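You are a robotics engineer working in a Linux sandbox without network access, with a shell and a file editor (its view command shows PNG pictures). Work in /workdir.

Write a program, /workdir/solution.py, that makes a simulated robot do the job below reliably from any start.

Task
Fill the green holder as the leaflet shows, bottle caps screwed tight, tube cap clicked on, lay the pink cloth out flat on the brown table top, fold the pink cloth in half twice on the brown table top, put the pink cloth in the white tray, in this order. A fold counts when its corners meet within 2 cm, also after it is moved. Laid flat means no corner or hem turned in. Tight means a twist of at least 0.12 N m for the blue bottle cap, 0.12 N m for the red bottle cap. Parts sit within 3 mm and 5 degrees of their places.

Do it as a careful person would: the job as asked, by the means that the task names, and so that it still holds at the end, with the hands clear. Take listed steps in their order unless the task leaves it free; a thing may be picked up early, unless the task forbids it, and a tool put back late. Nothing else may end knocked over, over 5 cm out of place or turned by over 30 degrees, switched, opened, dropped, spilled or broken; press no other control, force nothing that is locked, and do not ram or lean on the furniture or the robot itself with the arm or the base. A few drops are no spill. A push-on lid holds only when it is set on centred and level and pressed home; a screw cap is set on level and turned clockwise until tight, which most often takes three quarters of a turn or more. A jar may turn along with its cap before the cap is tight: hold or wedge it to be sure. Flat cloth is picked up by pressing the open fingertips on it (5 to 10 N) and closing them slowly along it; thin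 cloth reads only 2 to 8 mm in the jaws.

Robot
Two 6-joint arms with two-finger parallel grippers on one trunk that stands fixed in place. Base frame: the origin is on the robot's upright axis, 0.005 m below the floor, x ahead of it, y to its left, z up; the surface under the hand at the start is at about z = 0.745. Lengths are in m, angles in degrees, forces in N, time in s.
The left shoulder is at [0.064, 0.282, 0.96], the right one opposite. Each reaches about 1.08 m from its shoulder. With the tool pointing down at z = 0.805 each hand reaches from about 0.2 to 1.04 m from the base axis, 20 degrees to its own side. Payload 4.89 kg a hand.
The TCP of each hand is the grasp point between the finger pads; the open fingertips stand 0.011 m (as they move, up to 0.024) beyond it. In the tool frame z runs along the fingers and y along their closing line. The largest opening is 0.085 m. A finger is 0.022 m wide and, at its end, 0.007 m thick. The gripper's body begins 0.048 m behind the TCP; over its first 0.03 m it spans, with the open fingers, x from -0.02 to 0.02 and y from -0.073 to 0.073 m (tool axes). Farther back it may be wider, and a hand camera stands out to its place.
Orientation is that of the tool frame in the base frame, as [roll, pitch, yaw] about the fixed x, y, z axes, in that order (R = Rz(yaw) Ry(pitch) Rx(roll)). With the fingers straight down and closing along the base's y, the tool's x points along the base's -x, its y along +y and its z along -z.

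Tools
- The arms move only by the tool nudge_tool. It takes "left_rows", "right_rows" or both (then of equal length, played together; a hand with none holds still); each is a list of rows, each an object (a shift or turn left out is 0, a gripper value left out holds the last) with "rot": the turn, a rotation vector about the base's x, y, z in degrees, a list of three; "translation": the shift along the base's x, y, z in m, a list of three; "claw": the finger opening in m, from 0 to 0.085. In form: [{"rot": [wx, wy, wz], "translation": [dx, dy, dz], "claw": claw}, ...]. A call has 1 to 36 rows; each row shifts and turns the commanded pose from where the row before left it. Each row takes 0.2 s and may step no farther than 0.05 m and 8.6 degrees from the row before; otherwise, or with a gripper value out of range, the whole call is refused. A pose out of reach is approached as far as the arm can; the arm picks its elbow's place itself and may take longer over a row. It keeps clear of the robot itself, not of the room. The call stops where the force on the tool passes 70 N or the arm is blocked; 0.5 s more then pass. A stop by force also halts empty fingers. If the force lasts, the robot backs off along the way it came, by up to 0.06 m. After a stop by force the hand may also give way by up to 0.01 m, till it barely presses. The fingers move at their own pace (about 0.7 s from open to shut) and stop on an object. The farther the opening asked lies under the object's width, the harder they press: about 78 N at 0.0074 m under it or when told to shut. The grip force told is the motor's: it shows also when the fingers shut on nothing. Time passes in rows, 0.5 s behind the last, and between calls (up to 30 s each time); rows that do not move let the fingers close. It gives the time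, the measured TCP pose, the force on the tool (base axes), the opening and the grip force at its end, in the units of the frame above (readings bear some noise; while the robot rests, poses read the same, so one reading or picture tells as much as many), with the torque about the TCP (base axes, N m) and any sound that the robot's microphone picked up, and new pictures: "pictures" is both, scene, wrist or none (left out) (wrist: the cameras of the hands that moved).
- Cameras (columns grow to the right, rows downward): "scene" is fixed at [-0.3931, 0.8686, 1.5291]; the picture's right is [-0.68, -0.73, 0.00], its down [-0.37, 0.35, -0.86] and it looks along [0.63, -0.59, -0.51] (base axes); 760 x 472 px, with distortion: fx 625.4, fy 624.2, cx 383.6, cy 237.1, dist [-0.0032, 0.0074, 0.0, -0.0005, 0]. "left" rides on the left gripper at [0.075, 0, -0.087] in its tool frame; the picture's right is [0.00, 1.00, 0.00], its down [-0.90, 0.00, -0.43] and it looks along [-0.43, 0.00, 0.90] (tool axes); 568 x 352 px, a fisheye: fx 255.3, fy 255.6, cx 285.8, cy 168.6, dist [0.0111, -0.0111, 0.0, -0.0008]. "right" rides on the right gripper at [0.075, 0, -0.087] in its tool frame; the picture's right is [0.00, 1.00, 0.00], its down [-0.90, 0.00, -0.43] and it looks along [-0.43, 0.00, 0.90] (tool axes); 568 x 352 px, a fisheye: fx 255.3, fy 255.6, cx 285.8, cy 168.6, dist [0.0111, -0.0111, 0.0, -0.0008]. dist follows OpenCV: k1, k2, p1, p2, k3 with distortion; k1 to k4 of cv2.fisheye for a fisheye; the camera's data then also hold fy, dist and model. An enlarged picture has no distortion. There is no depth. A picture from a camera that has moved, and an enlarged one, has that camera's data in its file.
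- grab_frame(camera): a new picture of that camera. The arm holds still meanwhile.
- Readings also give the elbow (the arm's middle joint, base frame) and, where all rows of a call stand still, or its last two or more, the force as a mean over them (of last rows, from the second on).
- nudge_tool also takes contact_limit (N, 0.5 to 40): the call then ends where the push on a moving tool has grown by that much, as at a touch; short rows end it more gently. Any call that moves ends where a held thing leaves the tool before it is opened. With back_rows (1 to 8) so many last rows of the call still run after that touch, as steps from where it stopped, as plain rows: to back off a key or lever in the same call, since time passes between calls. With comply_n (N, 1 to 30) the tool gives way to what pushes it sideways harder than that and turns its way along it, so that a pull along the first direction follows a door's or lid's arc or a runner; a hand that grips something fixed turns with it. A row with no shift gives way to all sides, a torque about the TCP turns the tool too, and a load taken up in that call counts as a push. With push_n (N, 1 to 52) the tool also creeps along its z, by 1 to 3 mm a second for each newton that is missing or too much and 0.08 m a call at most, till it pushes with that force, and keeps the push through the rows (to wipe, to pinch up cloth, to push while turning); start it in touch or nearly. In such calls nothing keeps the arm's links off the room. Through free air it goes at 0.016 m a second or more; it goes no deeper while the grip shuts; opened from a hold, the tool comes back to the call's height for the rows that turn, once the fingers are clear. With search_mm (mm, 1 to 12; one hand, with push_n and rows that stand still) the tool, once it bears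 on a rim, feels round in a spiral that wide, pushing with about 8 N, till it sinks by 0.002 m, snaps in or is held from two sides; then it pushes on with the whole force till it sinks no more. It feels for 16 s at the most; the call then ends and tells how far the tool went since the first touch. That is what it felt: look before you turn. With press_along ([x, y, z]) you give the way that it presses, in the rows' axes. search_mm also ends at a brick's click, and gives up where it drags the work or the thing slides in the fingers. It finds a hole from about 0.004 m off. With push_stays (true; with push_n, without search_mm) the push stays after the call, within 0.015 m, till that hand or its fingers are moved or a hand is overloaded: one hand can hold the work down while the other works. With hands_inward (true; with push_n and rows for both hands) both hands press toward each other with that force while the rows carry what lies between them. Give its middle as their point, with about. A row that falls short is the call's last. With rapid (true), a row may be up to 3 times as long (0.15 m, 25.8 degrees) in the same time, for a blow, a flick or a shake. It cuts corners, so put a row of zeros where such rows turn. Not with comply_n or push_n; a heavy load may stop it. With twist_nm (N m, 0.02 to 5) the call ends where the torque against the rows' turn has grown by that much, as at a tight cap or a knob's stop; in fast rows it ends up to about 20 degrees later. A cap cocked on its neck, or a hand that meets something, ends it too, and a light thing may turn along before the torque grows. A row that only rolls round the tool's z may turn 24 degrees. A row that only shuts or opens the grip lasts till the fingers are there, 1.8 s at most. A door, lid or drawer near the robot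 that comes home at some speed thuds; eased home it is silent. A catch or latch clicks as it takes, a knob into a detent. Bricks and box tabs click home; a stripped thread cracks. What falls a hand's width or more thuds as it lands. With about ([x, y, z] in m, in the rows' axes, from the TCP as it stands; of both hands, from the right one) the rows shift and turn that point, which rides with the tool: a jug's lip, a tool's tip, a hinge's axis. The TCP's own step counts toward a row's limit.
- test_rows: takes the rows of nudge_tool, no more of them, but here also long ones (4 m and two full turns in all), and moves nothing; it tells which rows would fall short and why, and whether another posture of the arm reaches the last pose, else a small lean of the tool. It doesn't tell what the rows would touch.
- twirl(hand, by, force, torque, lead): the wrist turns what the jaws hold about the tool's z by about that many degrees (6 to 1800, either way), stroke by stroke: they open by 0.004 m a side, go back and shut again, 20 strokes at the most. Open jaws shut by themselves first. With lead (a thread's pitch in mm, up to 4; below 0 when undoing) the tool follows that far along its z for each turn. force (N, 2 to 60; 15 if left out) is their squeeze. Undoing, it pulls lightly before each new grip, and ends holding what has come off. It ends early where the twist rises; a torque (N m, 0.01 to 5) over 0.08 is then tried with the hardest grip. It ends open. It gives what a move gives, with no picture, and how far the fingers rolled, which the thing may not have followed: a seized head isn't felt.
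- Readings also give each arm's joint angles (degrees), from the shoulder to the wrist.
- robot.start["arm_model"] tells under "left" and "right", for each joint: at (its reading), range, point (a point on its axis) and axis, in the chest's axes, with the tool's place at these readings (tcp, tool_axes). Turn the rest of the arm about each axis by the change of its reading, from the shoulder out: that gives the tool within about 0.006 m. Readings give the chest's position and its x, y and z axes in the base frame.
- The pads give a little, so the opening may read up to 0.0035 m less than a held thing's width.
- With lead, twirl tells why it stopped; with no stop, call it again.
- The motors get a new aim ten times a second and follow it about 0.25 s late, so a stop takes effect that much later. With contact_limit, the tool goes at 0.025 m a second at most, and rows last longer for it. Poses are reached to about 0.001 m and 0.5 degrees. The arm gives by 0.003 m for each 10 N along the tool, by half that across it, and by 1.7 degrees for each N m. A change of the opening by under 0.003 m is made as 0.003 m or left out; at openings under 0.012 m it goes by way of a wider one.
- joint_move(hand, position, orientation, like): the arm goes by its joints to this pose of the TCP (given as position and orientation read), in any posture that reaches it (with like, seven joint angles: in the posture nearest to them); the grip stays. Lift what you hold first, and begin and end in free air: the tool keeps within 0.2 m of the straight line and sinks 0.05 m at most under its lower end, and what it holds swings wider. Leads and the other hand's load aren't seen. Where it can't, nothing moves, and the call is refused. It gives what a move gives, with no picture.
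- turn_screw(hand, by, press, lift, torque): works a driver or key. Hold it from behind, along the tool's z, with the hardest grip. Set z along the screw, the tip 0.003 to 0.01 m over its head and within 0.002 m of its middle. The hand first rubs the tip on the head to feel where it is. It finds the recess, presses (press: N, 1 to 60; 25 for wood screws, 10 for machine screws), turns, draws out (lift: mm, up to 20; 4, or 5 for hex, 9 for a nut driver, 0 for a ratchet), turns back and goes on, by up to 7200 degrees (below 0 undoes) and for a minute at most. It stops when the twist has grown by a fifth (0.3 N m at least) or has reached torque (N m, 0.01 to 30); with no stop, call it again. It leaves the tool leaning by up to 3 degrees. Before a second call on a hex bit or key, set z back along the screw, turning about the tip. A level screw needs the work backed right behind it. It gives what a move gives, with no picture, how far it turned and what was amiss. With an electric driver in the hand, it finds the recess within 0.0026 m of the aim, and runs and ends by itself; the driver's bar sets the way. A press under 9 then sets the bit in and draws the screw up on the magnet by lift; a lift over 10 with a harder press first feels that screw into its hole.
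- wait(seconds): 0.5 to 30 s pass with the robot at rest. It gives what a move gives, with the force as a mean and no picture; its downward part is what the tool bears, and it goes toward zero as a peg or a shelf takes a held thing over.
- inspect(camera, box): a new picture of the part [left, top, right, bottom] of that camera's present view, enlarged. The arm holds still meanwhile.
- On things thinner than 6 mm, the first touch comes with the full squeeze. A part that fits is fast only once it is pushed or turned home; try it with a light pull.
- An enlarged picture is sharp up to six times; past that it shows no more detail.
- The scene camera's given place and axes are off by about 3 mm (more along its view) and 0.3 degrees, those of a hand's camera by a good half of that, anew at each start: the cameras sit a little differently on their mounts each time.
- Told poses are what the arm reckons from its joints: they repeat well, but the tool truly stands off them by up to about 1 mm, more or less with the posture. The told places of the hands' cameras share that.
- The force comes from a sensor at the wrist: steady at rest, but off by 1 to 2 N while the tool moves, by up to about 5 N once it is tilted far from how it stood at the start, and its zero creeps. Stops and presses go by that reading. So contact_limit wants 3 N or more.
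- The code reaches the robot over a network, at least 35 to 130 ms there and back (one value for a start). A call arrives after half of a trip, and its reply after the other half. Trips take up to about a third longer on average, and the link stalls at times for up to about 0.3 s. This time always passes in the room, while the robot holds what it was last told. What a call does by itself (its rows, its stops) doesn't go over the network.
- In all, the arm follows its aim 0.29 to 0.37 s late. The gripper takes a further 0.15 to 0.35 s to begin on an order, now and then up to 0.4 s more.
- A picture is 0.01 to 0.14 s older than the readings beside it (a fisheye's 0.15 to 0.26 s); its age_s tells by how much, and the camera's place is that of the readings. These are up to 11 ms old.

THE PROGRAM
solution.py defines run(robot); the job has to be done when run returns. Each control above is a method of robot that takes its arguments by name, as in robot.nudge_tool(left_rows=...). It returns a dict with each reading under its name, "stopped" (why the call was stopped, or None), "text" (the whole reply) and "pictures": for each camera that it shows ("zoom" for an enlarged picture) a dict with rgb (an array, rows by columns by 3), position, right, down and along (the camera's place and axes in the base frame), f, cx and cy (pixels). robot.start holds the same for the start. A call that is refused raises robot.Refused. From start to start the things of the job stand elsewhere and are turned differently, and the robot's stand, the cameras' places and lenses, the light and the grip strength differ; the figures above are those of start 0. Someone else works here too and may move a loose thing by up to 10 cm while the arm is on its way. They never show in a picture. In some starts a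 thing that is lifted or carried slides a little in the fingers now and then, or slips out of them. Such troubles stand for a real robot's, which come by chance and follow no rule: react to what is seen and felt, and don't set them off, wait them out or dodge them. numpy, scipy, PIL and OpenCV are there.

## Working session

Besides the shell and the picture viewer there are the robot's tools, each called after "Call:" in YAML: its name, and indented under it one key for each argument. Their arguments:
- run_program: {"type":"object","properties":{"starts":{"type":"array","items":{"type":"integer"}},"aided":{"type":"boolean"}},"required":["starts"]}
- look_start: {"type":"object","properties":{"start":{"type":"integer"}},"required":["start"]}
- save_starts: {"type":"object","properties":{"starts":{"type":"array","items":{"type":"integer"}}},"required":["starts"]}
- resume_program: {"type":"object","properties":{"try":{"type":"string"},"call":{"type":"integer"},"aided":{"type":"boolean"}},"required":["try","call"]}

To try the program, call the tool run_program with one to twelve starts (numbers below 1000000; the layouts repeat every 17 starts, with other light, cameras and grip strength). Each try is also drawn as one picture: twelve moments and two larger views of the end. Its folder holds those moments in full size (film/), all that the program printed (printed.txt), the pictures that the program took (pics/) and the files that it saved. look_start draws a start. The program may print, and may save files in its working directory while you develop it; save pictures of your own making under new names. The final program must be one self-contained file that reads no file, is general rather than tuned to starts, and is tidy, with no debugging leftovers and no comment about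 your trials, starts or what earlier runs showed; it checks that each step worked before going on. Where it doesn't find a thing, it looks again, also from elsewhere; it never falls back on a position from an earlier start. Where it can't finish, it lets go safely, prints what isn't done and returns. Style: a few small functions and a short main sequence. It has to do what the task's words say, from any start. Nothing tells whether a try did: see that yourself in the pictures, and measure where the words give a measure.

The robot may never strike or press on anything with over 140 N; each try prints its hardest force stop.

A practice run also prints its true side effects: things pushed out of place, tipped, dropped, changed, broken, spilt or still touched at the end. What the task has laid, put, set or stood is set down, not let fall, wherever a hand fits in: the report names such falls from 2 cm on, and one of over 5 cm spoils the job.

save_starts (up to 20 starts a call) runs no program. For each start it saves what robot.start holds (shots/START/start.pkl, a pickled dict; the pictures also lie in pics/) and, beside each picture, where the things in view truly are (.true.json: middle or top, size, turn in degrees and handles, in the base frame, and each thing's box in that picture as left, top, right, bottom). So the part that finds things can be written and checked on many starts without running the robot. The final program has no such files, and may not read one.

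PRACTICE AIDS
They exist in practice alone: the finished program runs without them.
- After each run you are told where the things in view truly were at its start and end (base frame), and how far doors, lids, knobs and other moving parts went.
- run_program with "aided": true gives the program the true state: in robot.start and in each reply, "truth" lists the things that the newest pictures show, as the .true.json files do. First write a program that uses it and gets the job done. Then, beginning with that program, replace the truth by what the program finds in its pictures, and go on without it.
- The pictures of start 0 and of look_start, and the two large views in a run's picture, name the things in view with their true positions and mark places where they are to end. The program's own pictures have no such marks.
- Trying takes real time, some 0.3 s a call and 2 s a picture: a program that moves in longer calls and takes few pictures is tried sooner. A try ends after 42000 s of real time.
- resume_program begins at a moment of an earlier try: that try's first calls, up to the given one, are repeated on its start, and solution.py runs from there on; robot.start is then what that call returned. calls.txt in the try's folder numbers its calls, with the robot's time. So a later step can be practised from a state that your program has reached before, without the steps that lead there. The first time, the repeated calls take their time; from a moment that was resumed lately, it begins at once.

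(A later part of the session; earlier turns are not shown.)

```bash
cd /workdir && cat src/60_cloth.py src/70_spread.py src/80_fold.py
```

```text
# ---------------------------------------------------------------- the cloth's outline

SIDE = 0.3


@dataclass
class Corner:
    """A pointed place of the outline, with the straight stretches that leave it."""
    index: int
    p: np.ndarray
    inward: np.ndarray
    angle: float
    blunt: float
    runs: tuple

    @property
    def flaw(self):
        return abs(self.angle - 85) / 12 + self.blunt / 0.006 + sum(20 / len(run) for run in self.runs)


class Outline:
    """The cloth's edge as seen from above: anticlockwise points a millimetre apart."""

    def __init__(self, points):
        if np.sum(np.cross(points, np.roll(points, -1, axis=0))[:, 2]) < 0:
            points = points[::-1]
        loop = ndimage.gaussian_filter1d(points, 1.0, axis=0, mode="wrap")
        loop = np.r_[loop, loop[:1]]
        run = np.r_[0, np.cumsum(norm(np.diff(loop, axis=0)))]
        self.points = np.stack([np.interp(np.arange(0, run[-1], 0.001), run, axis) for axis in loop.T], axis=1)
        moments = cv2.moments(np.float32(self.points[:, :2] * 1000))
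        self.open = moments["m00"] * 1e-6 / SIDE ** 2
        self.centre = np.r_[np.array([moments["m10"], moments["m01"]]) / moments["m00"] / 1000, points[0, 2]]
        self.corners = self.find_corners()

    def box(self, table):
        """The frame and the two side lengths of the tightest rectangle round it, turned least from the table's."""
        middle, _, angle = cv2.minAreaRect(np.float32(self.points[:, :2]))
        frame = Pose(at_height(middle, table.p[2]), turn(Z, wrap(angle - heading(table.R[:, 0]), 90)) @ table.R)
        return frame, np.ptp(frame.inv()(self.points), axis=0)[:2]

    def tips(self, table):
        """The four outermost points, as [near, far] pairs for the left and for the right hand."""
        local = self.box(table)[0].inv()(self.points)
        return {hand: np.array([at_height(self.points[np.argmax(local @ (x, y, 0))], table.p[2]) for x in (-1, 1)])
                for hand, y in zip(HANDS, (1, -1))}

    def find_corners(self):
        ahead, behind = (unit(np.roll(self.points, n, axis=0) - self.points) for n in (-14, 14))
        bend = 180 - np.degrees(np.arctan2(np.cross(ahead, behind)[:, 2], np.sum(ahead * behind, axis=1))) % 360
        peaks = np.flatnonzero((bend > 40) & (bend == ndimage.maximum_filter1d(bend, 21, mode="wrap")))
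        return sorted((self.corner_at(index) for index in peaks), key=lambda corner: corner.flaw)

    def corner_at(self, index):
        legs = [self.points[(index + way * np.arange(320)) % len(self.points)] for way in (1, -1)]
        ways = [unit(leg[18:26].mean(axis=0) - leg[4:12].mean(axis=0)) for leg in legs]
        feet = [leg[4:26].mean(axis=0) for leg in legs]
        along = np.linalg.lstsq(np.c_[ways[0], -ways[1]], feet[1] - feet[0], rcond=None)[0]
        blunt = norm(self.points - feet[0] - along[0] * ways[0]).min()
        point = feet[0] + along[0] * ways[0] if blunt < 0.004 else self.points[index]
        angle = np.degrees(np.arccos(np.clip(ways[0] @ ways[1], -1, 1)))
        return Corner(index, point, unit(ways[0] + ways[1]), angle, blunt, tuple(straight_part(leg) for leg in legs))

    def whole_edges(self):
        """Pairs of square corners, anticlockwise, with a straight side of the cloth between them; the best first."""
        found = []
        for a, b in itertools.permutations([corner for corner in self.corners if 55 < corner.angle < 112], 2):
            side = np.roll(self.points, -a.index, axis=0)[:(b.index - a.index) % len(self.points)]
            bow, short = norm(np.cross(side - a.p, unit(b.p - a.p))).max(), SIDE - norm(b.p - a.p)
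            if bow < 0.025 and -0.02 < short < 0.04:
                found.append((a.flaw + b.flaw + max(short, 0) / 0.015 + bow / 0.01, a, b))
        return [pair for _, *pair in sorted(found, key=lambda each: each[0])]


def straight_part(leg):
    """The start of a stretch of outline, up to its first kink or clear bend."""
    index = np.arange(16, len(leg) - 10)
    before, after = unit(leg[index] - leg[index - 10]), unit(leg[index + 10] - leg[index])
    overall = unit(leg[index] - leg[0])
    ends = (np.sum(before * after, axis=1) < np.cos(np.radians(24))) | (np.sum(overall * after, axis=1) < np.cos(np.radians(32)))
    return leg[:index[ends.argmax()] + 5] if ends.any() else leg


def cloth_in(view, z):
    pink = cv2.morphologyEx(view.mask("pink").astype(np.uint8), cv2.MORPH_OPEN, np.ones((3, 3), np.uint8))
    found = outlines(pink, 400)
    return Outline(view.on_plane(found[0], z + 0.002)) if found else None


# ---------------------------------------------------------------- handling the cloth

FRONT = -0.34
LANE = -0.02
PINCH = 0.04
INSET = 0.028
ROUNDS = 12
FLAT = 0.95
DIAGONAL = SIDE * 2 ** 0.5
# Ways of the fingertips, as (x, z) in the table's frame.
OVER_EDGE = ((-0.25, 0.31), (FRONT - 0.06, 0.3), (FRONT - 0.05, 0.05), (-0.2, 0.035))
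TOWARD_ROBOT = ((-0.12, 0.32), (0.0, 0.31), (-0.02, 0.25), (-0.26, 0.04), (FRONT + 0.03, 0.004))


def at_least(pose, z):
    return pose.shifted(Z * max(0, z - pose.p[2]))


def apart(poses, by, up):
    """The hands' poses, lifted and drawn away from each other."""
    middle = np.mean([pose.p for pose in poses.values()], axis=0)
    return {hand: pose.shifted(unit(at_height(pose.p - middle, 0)) * by + Z * up) for hand, pose in poses.items()}


def park(rig, scene, *hands):
    aside = {"left": 0.36, "right": -0.36}
    clear = apart({hand: at_least(rig.pose(hand), scene.z + 0.17) for hand in HANDS}, 0.06, 0)
    rig.move_both({hand: (clear[hand], hand_down(scene.table([-0.33, aside[hand], 0.25]), 180)) for hand in hands})


def look_down(rig, scene, hand, target, height, radius):
    rig.move(hand, at_least(rig.pose(hand), scene.z + 0.12), viewpoint(rig.arm[hand], target, height), claw=OPEN, rest=1)
    return picture(rig, hand, ring(target, radius))


def see_cloth(rig, scene, hand="left", whole=True, y=LANE):
    """The cloth's outline from above."""
    for height, radius in ((0.38, 0.25), (0.5, 0.45)):
        view = look_down(rig, scene, hand, scene.table([-0.16, y, 0]), height, radius)
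        outline = cloth_in(view, scene.z)
        if outline and (not whole or view.holds(view.pixels(outline.points)).all()):
            break
    if not outline:
        raise Trouble("the pink cloth was not found")
    return outline


def stance(rig, scene, hand, point, side):
    """The most upright pose with the fingertips at a point and the camera to a side, and what it costs."""
    for lean in (0, 10, -10, 20, -20, 30, -30, 40, -40):
        pose = hand_down(point, side, lean)
        pose = pose.shifted(0.009 * abs(np.sin(np.radians(lean))) * Z - pose.R[:, 2] * fingertip(0))
        if rig.arm[hand].reaches(pose) and scene.clearance(pose(hand_points(PINCH))) > 0.005:
            return pose, abs(lean) + abs(rig.arm[hand].roll(pose)) / 20
    return None, np.inf


def courses(rig, scene, marks):
    """Poses for the hands through marks {hand: (fingertip point, heading of the pinched ridge)}; None if there are none."""
    options = {hand: [] for hand in marks[0]}
    for hand, flip in itertools.product(options, (0, 180)):
        poses, costs = zip(*(stance(rig, scene, hand, mark[hand][0], mark[hand][1] + flip) for mark in marks))
        if np.isfinite(sum(costs)):
            rolls = [rig.arm[hand].roll(pose) for pose in (rig.pose(hand),) * holds_cloth(rig, hand) + poses]
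            options[hand] += [(np.mean(costs), poses)] * bool(np.all(abs(np.diff(rolls)) < 160))
    for choice in sorted(itertools.product(*options.values()), key=lambda choice: sum(cost for cost, _ in choice)):
        ways = {hand: poses for hand, (_, poses) in zip(options, choice)}
        if gets_through(rig, scene, ways):
            return ways
    return None


def approach(rig, scene, ways):
    """The stops by which the empty hands come to hover where their ways begin: they line up before they close in."""
    poses = {hand: way[0] for hand, way in ways.items()}
    return {hand: (rig.pose(hand),) * 4 if holds_cloth(rig, hand) else
            (at_least(rig.pose(hand), scene.z + 0.12), rig.arm[hand].within_reach(wide), pose.shifted(Z * 0.08), pose.shifted(Z * 0.03))
            for (hand, pose), wide in zip(poses.items(), apart(poses, max(0, 0.11 - spacing(poses) / 2), 0.13).values())}


def spacing(poses):
    return norm(np.ptp([pose.p for pose in poses.values()], axis=0))


def gets_through(rig, scene, ways):
    return rig.can_move({hand: (*stops, *ways[hand]) for hand, stops in approach(rig, scene, ways).items()})


def holds_cloth(rig, *hands):
    return all(0.0007 < rig.width(hand) < 0.014 for hand in hands)


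def touch_down(rig, scene, ways, opening):
    """Bring the empty hands down to where their ways begin; tells which hands these are."""
    if not ways:
        raise Trouble("the hands cannot get at the cloth")
    poses = {hand: way[0] for hand, way in ways.items() if not holds_cloth(rig, hand)}
    if rig.move_both({hand: stops for hand, stops in approach(rig, scene, ways).items() if hand in poses}, claw=opening):
        raise Trouble("the hands were stopped on their way to the cloth")
    rig.follow({hand: [pose.shifted(Z * 0.001)] for hand, pose in poses.items()}, step=0.005, contact_limit=8)
    return list(poses)


def pinch(rig, scene, ways, opening=PINCH):
    """Press the open fingertips on the cloth, shut them along it and lift it a little."""
    hands = touch_down(rig, scene, ways, opening)
    closing = [{}] * 2 + [{"claw": opening * share} for share in (2 / 3, 1 / 3, 0)] + [{}] * 2
    rig.rows({hand: closing for hand in hands}, push_n=7)
    rig.follow({hand: [rig.pose(hand).shifted(Z * 0.015)] for hand in hands}, step=0.01, claw=0)
    if not holds_cloth(rig, *hands):
        raise Trouble("the cloth was not caught")


def draw(rig, ways, part, **options):
    """Take the pinched cloth along a part of the ways."""
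    stopped = rig.move_both({hand: way[part] for hand, way in ways.items()}, **options)
    if not holds_cloth(rig, *ways):
        raise Trouble("the cloth has slipped out")
    if stopped and "contact_limit" not in options:
        raise Trouble("the hands were stopped: " + stopped)


def smooth_off(rig, scene, *hands, opening=PINCH):
    """Open the fingers while they press on the cloth, so that they spread the pinched ridge again."""
    rig.rows({hand: [{}] * 2 + [{"claw": min(opening + 0.005, OPEN) * share} for share in (1 / 3, 2 / 3, 1)]
              for hand in hands}, push_n=5)
    rig.follow({hand: [at_least(rig.pose(hand), scene.z + 0.09)] for hand in hands}, step=0.02)


def put_down(rig, scene):
    """Lay down whatever part of the cloth a hand still holds, over the table."""
    for hand, y in zip(HANDS, (LANE + 0.08, LANE - 0.08)):
        if holds_cloth(rig, hand):
            now = rig.pose(hand)
            rig.move(hand, at_least(now, scene.z + 0.07), Pose(scene.table([-0.12, y, 0.045]), now.R), step=0.03)
            smooth_off(rig, scene, hand)


def abreast(scene, x, y, z, span, ridges, yaw=0.0):
    """A mark for both hands side by side, at a place in the table's frame."""
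    frame = scene.table @ Pose([x, y, z], turn(Z, yaw))
    return {hand: (frame(Y * sign * span / 2), heading(frame.R[:, 0]) - sign * ridges) for hand, sign in zip(HANDS, (1, -1))}


def lay_out(rig, scene, grasp, ridges, places, span, y=LANE):
    """Lift the cloth by two points, pull it taut between them and draw it through places onto the table."""
    left, right = (scene.table.inv()(grasp[hand][0]) for hand in HANDS)
    slack, (x, z) = min(norm(left - right), span) - 0.035, places[0]
    marks = [grasp, abreast(scene, *((left + right)[:2] / 4 + (x / 2, y / 2)), 0.17, slack, ridges, wrap(heading(left - right) - 90) / 2),
             abreast(scene, x, y, z, slack, ridges)] + [abreast(scene, x, y, z, span, ridges) for x, z in places]
    ways = courses(rig, scene, marks)
    pinch(rig, scene, ways)
    draw(rig, ways, slice(1, 3))
    draw(rig, ways, slice(3, 4), step=0.004, contact_limit=4)
    short = {hand: rig.pose(hand).p - way[3].p + unit(way[2].p - way[3].p) * 0.001 for hand, way in ways.items()}
    draw(rig, {hand: [pose.shifted(short[hand]) for pose in way] for hand, way in ways.items()}, slice(4, None), step=0.03)


def at_corner(corner):
    return corner.p + corner.inward * INSET, heading(corner.inward)


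def lay_by_edge(rig, scene, a, b):
    """Lay the cloth out by the corners of one side: up over the table's edge, or toward the robot."""
    if unit(b.p - a.p) @ scene.table.R[:, 1] > -0.3:
        lay_out(rig, scene, {"left": at_corner(b), "right": at_corner(a)}, 135, OVER_EDGE + ((-0.045, 0.004),), SIDE - 0.015)
    else:
        lay_out(rig, scene, {"left": at_corner(a), "right": at_corner(b)}, 45, TOWARD_ROBOT, SIDE - 0.015)
    smooth_off(rig, scene, *HANDS)


def trail(rig, scene, outline):
    """Hang the cloth from the right hand by a corner, and trail it sideways onto the table."""
    park(rig, scene, "left")
    along = heading(scene.table.R[:, 1])
    for corner in outline.corners:
        point, ridge = at_corner(corner)
        marks = [(point, ridge), (at_height(point, scene.z + 0.15), along + wrap(ridge - along) / 2),
                 (scene.table([-0.21, 0.07, 0.44]), along), (scene.table([-0.18, -0.35, 0.04]), along)]
        ways = courses(rig, scene, [{"right": mark} for mark in marks])
        if ways:
            break
    pinch(rig, scene, ways)
    draw(rig, ways, slice(1, 3))
    rig.rows({"right": [{"translation": [0, 0, dz]} for dz in (-0.06, 0.06) * 2] + [{}] * 3}, rapid=True)
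    draw(rig, ways, slice(3, 4), step=0.03)


def shake_out(rig, scene, outline):
    """Keep one corner in the right hand, and find the next one by way of a smooth triangle."""
    trail(rig, scene, outline)
    held = lambda: (rig.pose("right")(Z * fingertip(0)), heading(scene.table.R[:, 1]))
    tip = max(see_cloth(rig, scene, whole=False).corners, key=lambda corner: norm(corner.p - held()[0]))
    run = max(tip.runs, key=len)
    point = run[min(len(run) - 15, 60)]
    inward = unit(at_height(held()[0] - point, 0))
    grasp = {"left": (point + inward * INSET, heading(inward)), "right": held()}
    lay_out(rig, scene, grasp, 90, OVER_EDGE + ((-0.06, 0.035),), 0.38, LANE - 0.05)
    smooth_off(rig, scene, "left")
    corners = [corner for corner in see_cloth(rig, scene, whole=False).corners if 0.235 < norm(corner.p - held()[0]) < 0.31]
    if not corners:
        raise Trouble("the next corner of the cloth does not show")
    corner = min(corners, key=lambda corner: corner.p @ scene.table.R[:, 0] + 0.01 * corner.flaw)
    lay_out(rig, scene, {"left": at_corner(corner), "right": held()}, 45, TOWARD_ROBOT, SIDE - 0.015)
    smooth_off(rig, scene, *HANDS)


def diagonals(tips):
    """Both diagonals as (left end, right end), the shorter one first."""
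    return sorted(zip(tips["left"], tips["right"][::-1]), key=lambda ends: norm(ends[0] - ends[1]))


def stretch(rig, scene, left, right):
    """Press two opposite corners with the shut fingertips and draw them apart, which smooths and squares the cloth."""
    outward = {"left": unit(left - right), "right": unit(right - left)}
    spots = {hand: end - outward[hand] * 0.024 for hand, end in zip(HANDS, (left, right))}
    touch_down(rig, scene, courses(rig, scene, [{hand: (spot, heading(spot - rig.arm[hand].base)) for hand, spot in spots.items()}]), 0)
    each = (DIAGONAL + 0.004 - norm(left - right)) / 2
    rig.rows({hand: [{}] * 2 + [{"translation": (outward[hand] * each / 4).tolist()}] * 4 for hand in HANDS},
             push_n=5, press_along=[0, 0, -1])
    rig.follow({hand: [at_least(rig.pose(hand), scene.z + 0.09)] for hand in HANDS}, step=0.02)


def spread_cloth(rig, scene):
    """Lay the cloth out till its whole square shows."""
    reached = 0.0
    for attempt in range(ROUNDS):
        park(rig, scene, "right")
        outline = see_cloth(rig, scene)
        edges = outline.whole_edges() if outline.open > min(reached + 0.05, 0.75) else []
        short, long = diagonals(outline.tips(scene.table))
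        skew = norm(np.subtract(*long)) - norm(np.subtract(*short))
        if len(edges) >= 4 and outline.open > FLAT - 0.003 * attempt and skew < 0.008 + 0.0005 * attempt:
            return outline
        reached = outline.open if edges else 0.0
        try:
            if len(edges) >= 4 and outline.open > 0.84:
                stretch(rig, scene, *short)
            elif edges:
                lay_by_edge(rig, scene, *edges[0])
            else:
                shake_out(rig, scene, outline)
        except Trouble as trouble:
            print("Trying again:", trouble)
            put_down(rig, scene)
    raise Trouble("the pink cloth does not lie flat")


# ---------------------------------------------------------------- folding the cloth and putting it away

HALF = SIDE / 2
OVERHANG = 0.027
SCOOP_LEAN = 48
# Where the first crease is laid: facing the tray, with its near end over the table's edge.
CREASE = Pose([FRONT - OVERHANG + HALF, -0.035, 0], turn(Z, 90))
# Ways of the fingertips, as (x, z, lean of the wrists toward -x): from the crease, and from the strip's near end.
LAYING = ((0.17, 0.15, 12), (0.14, 0.12, 16), (0.03, 0.025, 32), (0, 0.012, 32))
FOLDING = ((0.05, 0.065, 35), (0.1, 0.11, 20), (0.15, 0.115, 5), (0.21, 0.08, -10), (0.255, 0.045, -25), (0.274, 0.027, -25))
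TRAY = 0.22
TRAY_RIM = 0.02
TRAY_Y = -0.33


def tip_at(point, R):
    return Pose(point - R[:, 2] * fingertip(0), R)


def side_by_side(frames, half):
    """Ways for both hands, to either side of frames, with the jaws across x; close together they lean apart."""
    splay = 9 if half < 0.08 else 0
    return {hand: [frame @ tip_at(Y * side * half, hand_down(Y, 90 * side, -splay).R) for frame in frames]
            for hand, side in zip(HANDS, (1, -1))}


def leaning(frame, x, z, lean):
    return frame @ Pose([x, 0, z], turn(Y, -lean))


def first_fold(rig, scene, outline):
    """Lift the cloth by its middle line till both halves hang together, and lay them down."""
    left, right = (tips.mean(axis=0) for tips in outline.tips(scene.table).values())
    line, end = Pose((left + right) / 2, turn(Z, heading(left - right) - 90)), scene.table @ CREASE
    laying = [leaning(end, *place) for place in LAYING]
    turning = [line.shifted(Z * 0.16).toward(laying[0], share) for share in (0, 0.25, 0.5, 0.75)]
    ways = side_by_side([line] + turning + laying, norm(left - right) / 2 - 0.024)
    pinch(rig, scene, gets_through(rig, scene, ways) and ways)
    draw(rig, ways, slice(1, 6), step=0.02, degrees=6, rest=2)
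    draw(rig, ways, slice(6, None), step=0.02)
    rig.grip(HANDS, 0.016)
    rig.follow({hand: [rig.pose(hand).shifted(end.R @ (-0.038, 0, up)) for up in (0.003, 0.08)] for hand in HANDS}, step=0.015)
    park(rig, scene, *HANDS)
    return see_cloth(rig, scene)


def within_both(rig, frame, x, z, lean, half):
    """The frame for hands side by side, with the wrists drawn back as far as their reach asks."""
    for each in range(lean, 50, 3):
        leant = leaning(frame, x, z, each)
        if all(rig.arm[hand].reaches(pose) for hand, (pose,) in side_by_side([leant], half).items()):
            break
    return leant


def second_fold(rig, scene, outline):
    """Take both layers by the end that hangs over the table's edge, and lay that end on the far one."""
    near, far = np.mean(list(outline.tips(scene.table).values()), axis=0)
    strip, half = Pose(near, turn(Z, heading(far - near))), HALF / 2 - 0.02
    edge = FRONT - scene.table.inv()(near)[0]
    taking = [(edge + x, z, 45) for x, z in ((-0.025, 0.003), (0.012, 0.003), (0.012, 0.019))]
    ways = side_by_side([within_both(rig, strip, *place, half) for place in (*taking, *FOLDING)], half)
    touch_down(rig, scene, gets_through(rig, scene, ways) and ways, 0.05)
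    rig.move_both({hand: way[1:3] for hand, way in ways.items()}, step=0.005, contact_limit=8)
    closing = [{"claw": claw, "translation": (-0.002 * strip.R[:, 0]).tolist()} for claw in np.linspace(0.042, 0, 6).tolist()]
    rig.rows({hand: closing + [{}] * 4 for hand in HANDS})
    draw(rig, ways, slice(3, None), step=0.014, degrees=5, claw=0)
    rig.grip(HANDS, 0.05)
    rig.follow({hand: [rig.pose(hand).shifted(Z * 0.06)] for hand in HANDS}, step=0.015)
    park(rig, scene, *HANDS)
    return see_cloth(rig, scene)


def find_tray(rig, scene):
    for x, height in ((-0.15, 0.38), (-0.1, 0.5), (-0.22, 0.5)):
        view = look_down(rig, scene, "right", scene.table([x, TRAY_Y, 0]), height, height * 0.8)
        for patch in outlines(view.mask("white"), 2000):
            frame, sides = Outline(view.on_plane(patch, scene.z + TRAY_RIM)).box(scene.table)
            if np.all(abs(sides - TRAY) < 0.025):
                return frame
    raise Trouble("the white tray was not found")


def scooping(rig, frame, y, z):
    """The right hand with its shut fingertips at a place in a frame, laid back toward the right as far as it can be."""
    for lean in range(SCOOP_LEAN, -30, -3):
        pose = frame @ Pose([0, y, z], turn(X, lean)) @ tip_at(0 * Z, DOWN)
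        if rig.arm["right"].reaches(pose):
            return pose
    raise Trouble("the hand cannot get at the white tray")


def scoop(rig, scene, outline):
    """Slide one finger under the stack's right side and shut the jaws on all four layers."""
    frame, sides = outline.box(scene.table)
    y = -sides[1] / 2 - 0.002
    rig.move("right", scooping(rig, frame, y, 0.12), scooping(rig, frame, y, 0.033), claw=PINCH)
    rig.shift("right", -Z * 0.02, step=0.003, contact_limit=3)
    rig.follow({"right": [rig.pose("right").shifted(frame.R @ (0, by, 0.0005)) for by in (0, 0.05)]}, step=0.006)
    rig.rows({"right": [{"claw": PINCH * share} for share in (2 / 3, 1 / 3, 0)] + [{}] * 3})
    return scooping(rig, frame, y + 0.03, 0.04)


def put_away(rig, scene):
    """Draw the folded cloth over the tray's rim and let it down inside."""
    park(rig, scene, "left")
    tray = find_tray(rig, scene)
    lifted = scoop(rig, scene, see_cloth(rig, scene, "right"))
    way = [lifted] + [scooping(rig, tray, y, z) for y, z in ((0.13, 0.042), (0.06, 0.042), (0.01, 0.038), (-0.02, 0.03))]
    draw(rig, {"right": way}, slice(None), step=0.014, degrees=4)
    rig.grip(["right"], 0.03)
    rig.shift("right", -rig.pose("right").R[:, 2] * 0.02 + Z * 0.05, step=0.01)
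    return see_cloth(rig, scene, "right", y=TRAY_Y)
```

```bash
cd /workdir && cat b.sh exp/dbg.py exp/k0.py exp/c0.py exp/res.py exp/known.py exp/g1.py exp/g3.py exp/zz.py; cat lg.sh ks.sh
```

```text
#!/bin/bash
cd /workdir; cat src/*.py exp/dbg.py "$@" exp/zz.py > solution.py; python3 -m py_compile solution.py; date

# ---------------------------------------------------------------- dev helpers
import pickle, time, sys
np.set_printoptions(precision=4,suppress=True,linewidth=200)
_log=open('log.txt','w'); _t0=time.time(); _n=[0]
def log(*a):
    print(f'[{_n[0]}]',*a,file=_log,flush=True)
_call=Rig.call
def _logged(self,control,**kw):
    r=_call(self,control,**kw); _n[0]+=1
    extra=[l for l in r['text'].split('\n') if not l.startswith(('left_','right_','chest','time','left joints','right joints','truth')) and 'has an f, cx' not in l]
    if control not in('inspect','grab_frame'):
        hs=[h for h in HANDS if h+'_rows' in kw or kw.get('hand')==h] or HANDS
        o={k:v for k,v in kw.items() if not k.endswith('_rows')}
        log('   ',f"t={r['time']} w={time.time()-_t0:.0f}",control[:5],o or '',*[f"{h[0]}:{r[h+'_position']} {r[h+'_orientation']} F{r[h+'_wrist_force']} T{r[h+'_wrist_torque']} w{r[h+'_gripper_width']} g{r[h+'_grip_force']}" for h in hs],[e[:150] for e in extra] or '')
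    return r
Rig.call=_logged
def truth(rig,name):
    for t in rig.reading.get('truth',[]):
        if t['name']==name: return t
def cloth_truth(rig,T=None,tag=''):
    t=truth(rig,'pink cloth')
    if t: log('CLOTH',tag,(np.round(T.inv()(t['own_corners']),3).tolist() if T else t['own_corners']),t['lies_open'],t['top_z'])
    return t
def true_table(rig):
    for cam in ('right','left','scene',None):
        t=truth(rig,'white tray')
        if t: break
        rig.call('grab_frame',camera=cam)
    R=turn(Z,t['yaw']+90)
    return Pose(np.r_[t['centre'][:2],t['foot_top_z'][0]]+R@[0.15,0.33,0],R)
MOUNT0=Pose([0.075,0,-0.087],np.c_[[0,1,0],unit([-0.9026,0,-0.4305]),unit([-0.4305,0,0.9026])])
def looking(cam_pos,along,right):
    a=unit(along); r=np.array(right,float); r=unit(r-a*(r@a))
    return Pose(cam_pos,np.c_[r,np.cross(a,r),a])@MOUNT0.inv()
def zoom(rig,h,box=(150,40,420,250),name=None):
    z=rig.call('inspect',camera=h,box=list(box))['pictures']['zoom']
    if name: cv2.imwrite(name+'.png',z['rgb'][...,::-1])
    return z
_views=[]
_vinit=View.__init__
def _vsave(self,rig,hand,pic):
    browns=dict(rig.browns)
    _vinit(self,rig,hand,pic)
    d=dict(hand=hand,pic={k:(np.array(v) if k=='rgb' else v) for k,v in pic.items()},reading={k:v for k,v in rig.reading.items() if k not in('pictures','arm_model')},call=_n[0]+0,browns=browns,mount={h:(m.p,m.R) for h,m in rig.mount.items()})
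    self.id=len(_views); _views.append(0)
    d['pic']['rgb']=cv2.imencode('.png',d['pic']['rgb'])[1]
    pickle.dump(d,open(f'view{self.id:03d}.pkl','wb'))
View.__init__=_vsave

_cm=Rig.can_move
def _cm2(self,stops):
    tr_=self.robot.test_rows; seen=[]
    class P:
        Refused=self.robot.Refused
        def test_rows(_,**k):
            r=tr_(**k); _n[0]+=1; seen.append(r['text']); return r
    real,self.robot=self.robot,P()
    try: ok=_cm(self,stops)
    finally: self.robot=real
    if not ok: log('NOGO',seen[0][:200].replace('\n',' ') if seen else 'hand gap')
    return ok
Rig.can_move=_cm2
NAMES={'cleaner bottle':'cleaner dropper bottle','anti-static bottle':'anti-static dropper bottle','block':'teal polishing block','blower':'orange dust blower','tube':'purple swab tube','brush':'yellow dusting brush','blue cap':'blue bottle cap','red cap':'red bottle cap','tube cap':'white tube cap'}
def ps(p): return f"{np.round(p.p*1000,1).tolist()} z{np.round(p.R[:,2],3).tolist()} yaw{heading(p.R[:,0]):.1f}" if p else None
_tfit=Thing.fit
def _tf(self,view,pose,freedom,*a,**kw):
    r=_tfit(self,view,pose,freedom,*a,**kw)
    if freedom!=ANY_PLACE: log('  FIT',self.name,'v',view.id,f'{r[1]:.2f}','d',np.round((r[0].p-pose.p)*1000,1),np.round(rotvec(r[0].R@pose.R.T),1))
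    return r
Thing.fit=_tf
_fh=fit_holder
def fit_holder(view,pose,*a,**kw):
    r=_fh(view,pose,*a,**kw); log('  FIT holder v',view.id,f'{r[1]:.2f}','d',np.round((r[0].p-pose.p)*1000,1)); return r
_plan=plan
def plan(rig,scene,thing,ways,goals):
    t=time.process_time(); r=_plan(rig,scene,thing,ways,goals)
    if r:
        g,goal=r; a,b=thing.pose@g.tool,goal@g.tool
        log('PLAN',thing.name,ps(thing.pose),f'w{g.width:.3f} o{g.opening:.3f}','take',ps(a),f'{room_for(rig,scene,thing,a,g.opening):.4f}','put',ps(b),f'{room_for(rig,scene,thing,b,g.width+.008):.4f}',f'{time.process_time()-t:.1f}s')
    return r
def tr(rig,thing,tag=''):
    t=truth(rig,NAMES[thing.name])
    log('TRUE',tag,thing.name,t and (t['centre'],t['yaw'],t['tilt'],t['foot_top_z']),'mine',thing.pose and (thing.pose(Z*thing.height/2),ps(thing.pose)))
_lu=line_up
def line_up(rig,scene,thing,goal):
    r=_lu(rig,scene,thing,goal); rig.call('grab_frame',camera='left'); t=truth(rig,NAMES[thing.name])
    if t: log('INHAND',thing.name,'true-mine',np.round((t['centre']-thing.pose(Z*thing.height/2))*1000,1),'tilt',t['tilt'],'yaw',t['yaw'],'w',rig.width('left'))
    return r

_tt=feel
def feel(*a):
    r=_tt(*a); log('TOP',round(r*1000,1)); return r
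_lh=lower_home
def lower_home(rig,thing,goal,slack):
    try: _lh(rig,thing,goal,slack)
    finally: log('SEAT',thing.name,np.round((thing.pose.p-goal.p)*1000,1),'F',rig.force('left'))
_cal=calibrate
def calibrate(rig,h):
    r=_cal(rig,h); log('CAL',h,r,rig.mount[h].p); return r
_pr=print
def print(*a,**k):
    if not k: log('PRINT',*a)
    _pr(*a,**k)
_up=Scene.update
def _upd(self,view):
    _up(self,view); log('  SCENE v',view.id,' '.join(f"{n[:6]}:{th.trust:.2f}{'' if th.upright else 'L'}" for n,th in self.things.items() if th.pose and not th.home))
Scene.update=_upd


_S=[None]
def fake_scene(rig):
    T=true_table(rig); sc=Scene(T@TABLE_FROM_HOLDER.inv()); _S[0]=sc
    pickle.dump((T.p,T.R),open('T.pkl','wb')); log('TABLE',repr(T.p),heading(T.R[:,0])); return sc
def given_scene(p,yaw):
    _S[0]=Scene(Pose(p,turn(Z,yaw))@TABLE_FROM_HOLDER.inv()); return _S[0]
_ci=cloth_in
def cloth_in(v,z):
    o=_ci(v,z); T=_S[0].table
    im=np.ascontiguousarray(v.rgb[...,::-1]).astype(np.uint8)
    if o:
      for c in o.corners:
        u=v.pixels(c.p).round().astype(int); cv2.circle(im,tuple(map(int,u)),5,(0,0,255),1); cv2.putText(im,f'{c.flaw:.1f}',(int(u[0])+5,int(u[1])),0,0.6,(0,255,255),2)
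      log('OUTLINE v',v.id,'area',round(o.open,3),'edges',[round(float(norm(a.p-b.p)),3) for a,b in o.whole_edges()],[(T.inv()(c.p)[:2].round(3).tolist(),round(c.angle),round(float(c.blunt)*1000,1),[len(r) for r in c.runs]) for c in o.corners[:5]])
    cv2.imwrite(f'c{v.id:03d}.jpg',im)
    return o
_sc=see_cloth
def see_cloth(rig,scene,*a,**k):
    _S[0]=scene; o=_sc(rig,scene,*a,**k); cloth_truth(rig,scene.table); return o
def _wrapf(name):
    f=globals()[name]
    def g(*a,**k):
        log('>>',name); return f(*a,**k)
    globals()[name]=g
for _nm in ('lay_by_edge','shake_out','lay_out'): _wrapf(_nm)
_pinch=pinch
def pinch(rig,scene,ways,*a,**k):
    try: _pinch(rig,scene,ways,*a,**k)
    finally: log('PINCH',[(h,rig.width(h),rig.reading[h+'_grip_force'],round(float(norm(rig.force(h))),1),round(rig.arm[h].roll(p[0])),round(np.degrees(np.arccos(min(1,-p[0].R[2,2]))))) for h,p in (ways or {}).items()])
_draw=draw
SNAP=[False]
def draw(rig,ways,part,**k):
    if SNAP[0]: k['pictures']='scene'
    try: return _draw(rig,ways,part,**k)
    finally:
        if 'contact_limit' in k: log('TAUT',round(float(norm(rig.pose('left')(Z*.0245)-rig.pose('right')(Z*.0245))),3),round(float(norm(rig.force('left'))),1))
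        if max(norm(rig.force(h)) for h in ways)>8: log('FORCE',[rig.force(h) for h in ways])

def resumed(robot):
    st=robot.start
    if 'arm_model' not in st or 'left' not in st.get('pictures',{}):
        st.update(robot.wait(seconds=0.5))
        st['arm_model']={'left': {'at': [2.68, 12.69, 0.0, 93.26, 105.97, 90.01, 2.64], 'range': [[-170.0, 170.0], [-95.0, 112.0], [0.0, 0.0], [2.0, 164.0], [-66.0, 273.0], [-170.0, 170.0], [-175.0, 175.0]], 'point': [[0.06, 0.42, 0.0], [0.0536, 0.2821, 0.0], [0.0536, 0.2821, 0.0], [0.153, 0.4086, 0.4146], [0.5295, 0.3911, 0.3069], [0.5235, 0.2642, 0.3069], [0.6235, 0.2595, 0.2069]], 'axis': [[0.0, 0.0, -1.0], [0.0467, 0.9989, 0.0], [0.0, 0.0, 0.0], [0.0467, 0.9989, 0.0], [-0.0467, -0.9989, 0.0], [0.9989, -0.0467, 0.0004], [-0.0004, -0.0002, 1.0]], 'slides': [False, False, False, False, False, False, False], 'tcp': [0.6235, 0.2596, 0.0649], 'tool_axes': [[-1.0, 0.0005, -0.0004], [0.0005, 1.0, 0.0002], [0.0004, 0.0002, -1.0]]}, 'right': {'at': [11.77, 4.04, 0.0, 101.62, 105.59, 90.02, 11.87], 'range': [[-170.0, 170.0], [-95.0, 112.0], [0.0, 0.0], [2.0, 164.0], [-66.0, 273.0], [-170.0, 170.0], [-175.0, 175.0]], 'point': [[0.06, -0.42, 0.0], [0.0318, -0.2849, 0.0], [0.0318, -0.2849, 0.0], [0.0879, -0.407, 0.4239], [0.4574, -0.33, 0.3182], [0.4315, -0.2057, 0.3182], [0.5293, -0.1853, 0.2181]], 'axis': [[0.0, 0.0, 1.0], [-0.204, 0.979, 0.0], [0.0, 0.0, 0.0], [-0.204, 0.979, 0.0], [0.204, -0.979, 0.0], [-0.979, -0.204, 0.0011], [-0.001, -0.0005, -1.0]], 'slides': [False, False, False, False, False, False, False], 'tcp': [0.5291, -0.1854, 0.076], 'tool_axes': [[-1.0, 0.0018, 0.001], [0.0018, 1.0, -0.0005], [-0.001, -0.0005, -1.0]]}}
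        lens=dict(f=255.3,cx=285.8,cy=168.6,rgb=np.zeros((352,568,3),np.uint8))
        st['pictures']={'left':lens,'right':lens}
    return Rig(robot)
KNOWN={'9': ([0.80515, -0.13137, 0.73986], -5.24, [6e-05, 0.00073, -0.00464]), '16': ([0.91478, -0.01808, 0.74866], 2.35, [-0.00133, -0.00025, 0.0006]), '7': ([0.82303, -0.08517, 0.73566], 0.8, [0.0021, 0.00158, -0.00277]), '11': ([0.77418, -0.08988, 0.72986], -2.29, [0.00084, 0.00116, 0.00109]), '13': ([0.81284, -0.1005, 0.74886], -0.16, [-0.0021, 0.00057, -0.00078]), '0': ([0.76276, -0.07362, 0.74516], 4.91, [-0.0004, 0.00057, -0.00113]), '10': ([0.77226, -0.08081, 0.73586], -2.86, [-0.00102, 0.00239, -0.00303]), '6': ([0.80557, -0.05801, 0.74136], -6.07, [3e-05, -0.002, -0.00157]), '15': ([0.80267, -0.01862, 0.74246], -3.57, [0.00022, 0.00138, -0.00116]), '14': ([0.85762, 0.02251, 0.74506], 5.82, [0.00074, 0.00029, 0.0007])}
def resumed_scene(robot):
    rig=resumed(robot); T=true_table(rig)
    k=min(KNOWN,key=lambda k:norm(T.p-KNOWN[k][0])); p,yaw,m=KNOWN[k]; log('RESUMED',k)
    scene=given_scene(p,yaw); rig.mount['left']=Pose(m); rig.arm['right'].table=scene.table
    return rig,scene
def closecam(rig,p,tag='',r=36):
    if not _cam: _cam.update(rig.call('grab_frame',camera='scene')['pictures']['scene'])
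    c=_cam; d=p-c['position']; u=c['f']*np.array([d@c['right'],d@c['down']])/(d@c['along'])+[c['cx'],c['cy']]
    u=np.clip(u,r+1,[758-r,470-r])
    z=rig.call('inspect',camera='scene',box=[int(v) for v in (*(u-[r,r*.75]),*(u+[r,r*.75]))])['pictures']['zoom']; cv2.imwrite(f'c{len(_views):03d}.jpg',z['rgb'][...,::-1]); _views.append(0)
    return corners(rig,tag)
_cam={}
def corners(rig,tag=''):
    for cam in ('left','right','scene'):
        if truth(rig,'pink cloth') and 'own_corners' in truth(rig,'pink cloth') and rig.reading.get('pictures'): break
        rig.call('grab_frame',camera=cam)
    return _S[0].table.inv()(cloth_truth(rig,_S[0].table,tag)['own_corners'])
ROUNDS=7
def run(robot):
    rig=Rig(robot)
    scene=find_scene(rig); log('TABLE',scene.table.p.round(5).tolist(),heading(scene.table.R[:,0])); _S[0]=scene
    try: fill_holder(rig,scene)
    except Trouble as t: print('FAILED',t)
    look_at(rig,scene,scene.holder.p,.15,.26); rig.call('grab_frame',camera='left')
    for th in scene.things.values(): tr(rig,th,'end')
    log('KIT DONE',rig.reading['time'],'mount',rig.mount['left'].p.round(5).tolist()); scene.cloth=scene.cloth[:0]; SNAP[0]=True
    o=spread_cloth(rig,scene); log('FLAT',rig.reading['time'])
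    for f in (first_fold,second_fold,lambda r,s,o: put_away(r,s)):
        o=f(rig,scene,o); log('STEP',f.__name__,rig.reading['time'],o.box(scene.table)[1],round(o.open,3))
_d2=draw
def draw(rig,ways,part,**k):
    if part.start==3 and part.stop is None: closecam(rig,np.mean([rig.pose(h).p for h in ways],axis=0),'shut',60)
    try: return _d2(rig,ways,part,**k)
    finally:
        if part.stop is None: closecam(rig,np.mean([rig.pose(h).p for h in ways],axis=0)-Z*.03,'drawn',60)
TABS=[([.765,-.073],5),([.804,-.056],-6),([.955,-.021],3),([.806,-.13],-5),([.774,-.081],-3),([.859,.049],4),([.781,-.022],5),([.911,-.059],2)]
def run(robot):
    rig,scene=resumed_scene(robot)
    park(rig,scene,*HANDS)
    for p,a in TABS:
        sc=Scene(Pose(np.r_[p,.74],turn(Z,a))@TABLE_FROM_HOLDER.inv()); T=sc.table; rig.arm['right'].table=T
        line=T@Pose([-.18,-.02,0]); laying=[leaning(T@CREASE,*q) for q in LAYING]
        w=side_by_side([line]+[line.shifted(Z*.16).toward(laying[0],s) for s in (0,.25,.5,.75)]+laying+[leaning(T@CREASE,-.038,.015,32),leaning(T@CREASE,-.038,.09,32)],.126)
        strip=T@Pose([FRONT-OVERHANG,.024,0]); fr=[within_both(rig,strip,*q,.055) for q in [(0.002,.003,45),(.039,.003,45),*FOLDING]]
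        log(p,a,gets_through(rig,sc,w),gets_through(rig,sc,side_by_side(fr,.055)),round(rotvec(strip.R.T@fr[-1].R)[1]))
    rig.arm['right'].table=scene.table
    o=spread_cloth(rig,scene); log('FLAT',rig.reading['time'])
    for f in (first_fold,second_fold):
        o=f(rig,scene,o); log('STEP',f.__name__,rig.reading['time'],o.box(scene.table)[1],round(o.open,3))
    closecam(rig,o.centre,'',40)
_run=run
def run(robot):
    try: _run(robot)
    except Exception:
        import traceback; log('CRASH',traceback.format_exc())
#!/bin/bash
# lg.sh run [pattern] : log lines without plain calls
grep -vE '^\[[0-9]+\]     t=' runs/$1/log.txt | cut -c1-${2:-260}
#!/bin/bash
# ks.sh RUNPREFIX : kit summary per start
for d in runs/$1*; do echo "== $d $(grep -c 'search_mm' $d/log.txt) searches; $(grep -o 't=[0-9.]*' $d/log.txt | tail -1)"
grep -E "PRINT|CRASH|Error" $d/log.txt | cut -c1-150
grep 'search_mm' $d/log.txt | sed -E 's/^(\[[0-9]+\]).*first touch: (\[[^]]*\]).*/   search \1 \2/' | cut -c1-90
grep INHAND $d/log.txt | python3 -c "
import sys,re
for l in sys.stdin:
    v=[float(x) for x in re.search(r'true-mine \[(.*?)\]',l).group(1).split()]; t=int(re.search(r'tilt (\d+)',l).group(1))
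    if max(map(abs,v))>1.7 or t>1: print('  ',l.strip()[:90])"
echo "   tops" $(grep TOP $d/log.txt | awk '{print $NF}') " tilts" $(grep 'TRUE end' $d/log.txt | sed -E 's/.*\], [-0-9.]+, ([0-9]+), \[.*mine.*/\1/' | cut -c1-12)
done
```

```bash
cd /workdir && cat dev.py tabs.py cs.py lm.py cm.py; ./lg.sh 050_start10 200 | tail -32
```

```text
import glob,pickle,sys
for _f in sorted(glob.glob('/workdir/src/*.py')): exec(compile(open(_f).read(),_f,'exec'))
np.set_printoptions(precision=4,suppress=True,linewidth=200)
_start=pickle.load(open('/workdir/shots/0/start.pkl','rb'))
class FakeRobot: start=_start
def load(f,rig=None,mount=False):
    d=pickle.load(open(f,'rb')); rig=rig or Rig(FakeRobot); rig.reading.update(d['reading'])
    if mount: rig.mount.update({h:Pose(*m) for h,m in d['mount'].items()})
    rig.browns=dict(d.get('browns',{}))
    d['pic']['rgb']=cv2.imdecode(d['pic']['rgb'],1)
    v=View(rig,d['hand'],d['pic']); v.truth={t['name']:t for t in d['reading'].get('truth',[])}; v.call=d['call']; v.rig=rig
    return v
def bgr(v): return np.ascontiguousarray(v.rgb[...,::-1]).astype(np.uint8)
PAL=np.array([[60,90,120],[255,255,255],[200,160,255],[0,255,255],[0,128,255],[0,0,255],[200,0,150],[255,0,0],[160,160,0],[0,200,0],[0,0,0]],np.uint8)
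def montage(ims,cols,out,w=None):
    if w: ims=[cv2.resize(i,(w,w*i.shape[0]//i.shape[1]),interpolation=cv2.INTER_AREA) for i in ims]
    ims=ims+[np.zeros_like(ims[0])]*(-len(ims)%cols)
    cv2.imwrite(out,np.vstack([np.hstack(ims[i:i+cols]) for i in range(0,len(ims),cols)]))
from dev import *
import json
def table_of(s):
    for f in sorted(glob.glob(f'/workdir/shots/{s}/pics/*.true.json')):
        d=json.load(open(f)); d=d if isinstance(d,list) else d.get('things',d)
        for t in d:
            if t['name']=='white tray':
                R=turn(Z,t['yaw']+90); return Pose(np.r_[t['centre'][:2],t['foot_top_z'][0]]+R@[0.15,0.33,0],R)
if __name__=='__main__':
  for s in range(17):
    T=table_of(s); st=pickle.load(open(f'shots/{s}/start.pkl','rb'))
    print(s,T.p.round(3),round(heading(T.R[:,0]),1),'rbase',T.inv()([0.06,-0.42,0.96]).round(2),'rhand',T.inv()(st['right_position']).round(2),'relbow',T.inv()(st['right_elbow']).round(2),'lhand',np.round(st['left_position'],2))
import re,glob,sys,numpy as np
# cs.py RUNGLOB : cloth summary
for f in sorted(glob.glob('runs/'+sys.argv[1]+'/log.txt')):
    out=[];last=None
    for l in open(f):
        n=l.split(']')[0][1:]
        m=re.search(r'CLOTH .*?(\[\[.*\]\]) ([\d.]+)',l)
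        if m: last=np.array(eval(m[1]))
        if 'TABLE' in l: out.append(l.split('TABLE')[1].strip()[:38])
        if 'KIT DONE' in l: out.append(f'KIT@{n}')
        m=re.search(r'OUTLINE v (\d+) area ([\d.]+) edges (\[.*?\])',l)
        if m: out.append(f'{float(m[2]):.2f}e{len(eval(m[3]))}')
        if '>> lay_by' in l: out.append('EDGE')
        if '>> shake' in l: out.append('SHAKE')
        if '>> stretch' in l: out.append('STR')
        if 'PRINT' in l and any('KIT' in o for o in out): out.append('!'+l.strip()[-14:])
        if 'CRASH' in l: out.append('CRASH')
        if ' FLAT' in l:
            d=np.linalg.norm; out.append(f'FLAT@{n}(skew {1000*(d(last[0]-last[2])-d(last[1]-last[3])):.0f})')
        if ' STEP' in l:
            c=(last-last.mean(0))*1000; D=np.linalg.norm(c[:,None]-c,axis=2); box=re.search(r'\[([\d. ]+)\] ([\d.]+)$',l)
            if 'first' in l:
                o=np.argsort(-c[:,1]); prs=[sorted(p,key=lambda i:c[i,2]) for p in (o[:2],o[2:])]
                t=' '.join(str((c[b]-c[a]).round().astype(int).tolist()) for a,b in prs); order=[prs[0][1],prs[0][0],prs[1][0],prs[1][1]]
            else: t=f'max {D.max():.0f} '+str((c[order] if 'order' in dir() else c).round().astype(int).tolist()).replace(' ','')
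            out.append(f'\n     {l.split()[2]}@{n} {t} box {box[1]} {box[2]}')
    print(f[5:-8],*out)
import cv2,glob,sys,numpy as np
# lm.py RUNGLOB n w : last n cloth views per run, cropped to the cloth
n=int(sys.argv[2]); w=int(sys.argv[3]); rows=[]
for g in sys.argv[1].split(','):
 for d in sorted(glob.glob('runs/'+g)):
  ims=[]
  for f in (sorted(glob.glob(d+'/c*.jpg'))[-n:] if n>0 else sorted(glob.glob(d+'/c*.jpg'))[:-n]):
    i=cv2.imread(f); b,g_,r=[i[...,k].astype(float)+4 for k in range(3)]
    m=cv2.morphologyEx(((r/g_>1.17)&(b/g_>.93)).astype(np.uint8),cv2.MORPH_OPEN,np.ones((9,9),np.uint8))
    cs=cv2.findContours(m,cv2.RETR_EXTERNAL,cv2.CHAIN_APPROX_NONE)[0]
    if cs:
        x,y,a,h=cv2.boundingRect(max(cs,key=cv2.contourArea)); s=int(max(a,h)*1.15)
        i=cv2.getRectSubPix(i,(s,s),(x+a/2,y+h/2))
    i=cv2.resize(i,(w,w),interpolation=cv2.INTER_AREA)
    cv2.putText(i,d.split('start')[1]+':'+f.split('/')[-1][:4],(3,14),0,.5,(255,255,0),1); ims.append(i)
  ims+=[np.zeros((w,w,3),np.uint8)]*(abs(n)-len(ims)); rows.append(np.hstack(ims))
cv2.imwrite('m.png',np.vstack(rows))
import cv2,glob,sys,numpy as np
# cm.py RUNGLOB [cols w] [pattern]: montage of cloth views
cols=int(sys.argv[2]) if len(sys.argv)>2 else 5; w=int(sys.argv[3]) if len(sys.argv)>3 else 300
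pat=sys.argv[4] if len(sys.argv)>4 else 'c*.jpg'
ims=[]
for d in sorted(glob.glob('runs/'+sys.argv[1])):
  for f in sorted(glob.glob(d+'/'+pat)):
    i=cv2.imread(f); s=w/max(i.shape[:2]); i=cv2.resize(i,None,fx=s,fy=s,interpolation=cv2.INTER_AREA)
    c=np.zeros((int(w*(0.63 if 'scene' in pat else 1))+1,w+1,3),np.uint8); i=i[:c.shape[0],:c.shape[1]]; c[:i.shape[0],:i.shape[1]]=i
    cv2.putText(c,d.split('start')[1]+':'+f.split('/')[-1][:4],(3,14),0,.5,(255,255,0),1); ims.append(c)
ims+=[ims[0]*0]*(-len(ims)%cols)
cv2.imwrite('m.png',np.vstack([np.hstack(ims[i:i+cols]) for i in range(0,len(ims),cols)]))
[9] NOGO right hand would fall short: row 15 (row 15: the arm would meet the robot's body; short by 0.012 m and 0.0 degrees; another posture of the arm reaches the last pose)
[9] [0.806, -0.13] -5 False False 25
[11] [0.774, -0.081] -3 True True 25
[13] [0.859, 0.049] 4 True True 22
[14] NOGO right hand would fall short: row 26, 28, 29, 30 (row 26: joint 6 at its end (1 is at the shoulder); short by 0.01 m and 1.0 degrees; no clear posture reaches the last pose from here; it does
[15] [0.781, -0.022] 5 False True 25
[16] NOGO right hand would fall short: row 26, 28, 29, 30 (row 26: joint 6 at its end (1 is at the shoulder); short by 0.018 m and 1.0 degrees; no clear posture reaches the last pose from here; it doe
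[17] [0.911, -0.059] 2 False True 16
[20] OUTLINE v 0 area 0.932 edges [0.299, 0.305, 0.287, 0.278] [([-0.32, -0.147], 84, 3.2, [296, 303]), ([-0.026, 0.125], 94, 0.4, [286, 279]), ([-0.021, -0.153], 80, 2.8, [281, 295]), ([-0.311, 0.157
[20] CLOTH  [[-0.306, 0.155, 0.002], [-0.025, 0.123, 0.005], [-0.025, -0.15, 0.005], [-0.316, -0.141, 0.002]] 0.92 0.747
[28] OUTLINE v 1 area 0.98 edges [0.304, 0.305, 0.303, 0.294] [([-0.027, -0.16], 87, 1.9, [294, 303]), ([-0.331, -0.154], 85, 3.0, [301, 304]), ([-0.014, 0.133], 87, 2.1, [302, 293]), ([-0.317, 0.151]
[28] CLOTH  [[-0.311, 0.147, 0.002], [-0.016, 0.13, 0.003], [-0.029, -0.158, 0.005], [-0.326, -0.149, 0.002]] 0.98 0.745
[28] FLAT 620.4
[33] PINCH [('left', 0.0023, 11.5, 0.9, 73, 0), ('right', 0.002, 55.4, 0.7, -76, 0)]
[37] CLOTH drawn [[-0.363, 0.095, -0.002], [-0.362, 0.097, 0.004], [-0.069, 0.097, 0.008], [-0.068, 0.096, 0.008]] 0.49 0.759
[42] OUTLINE v 3 area 0.488 edges [0.294, 0.294] [([-0.068, 0.1], 83, 1.8, [296, 148]), ([-0.069, -0.051], 91, 1.9, [147, 292]), ([-0.363, -0.05], 95, 1.7, [293, 146]), ([-0.362, 0.097], 99, 0.3, [145
[42] CLOTH  [[-0.363, 0.095, -0.002], [-0.362, 0.097, 0.003], [-0.07, 0.097, 0.008], [-0.068, 0.097, 0.008]] 0.51 0.751
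[42] STEP first_fold 657.0 [0.2993 0.1514] 0.488
[43] NOGO right hand would fall short: row 10, 11, 12 (row 10: the arm would meet the robot's body; short by 0.004 m and 0.0 degrees; no clear posture reaches the last pose from here; it does with the
[43] CRASH Traceback (most recent call last):
  File "solution.py", line 1685, in run
    try: _run(robot)
         ~~~~^^^^^^^
  File "solution.py", line 1681, in run
    o=f(rig,scene,o); log('STEP',f.__name__,rig.reading['time'],o.box(scene.table)[1],round(o.open,3))
  File "solution.py", line 1437, in second_fold
    touch_down(rig, scene, gets_through(rig, scene, ways) and ways, 0.05)
    ~~~~~~~~~~^^^^^^^^^^^^^^^^^^^^^^^^^^^^^^^^^^^^^^^^^^^^^^^^^^^^^^^^^^^
  File "solution.py", line 1222, in touch_down
    raise Trouble("the hands cannot get at the cloth")
<run_path>.Trouble: the hands cannot get at the cloth
```

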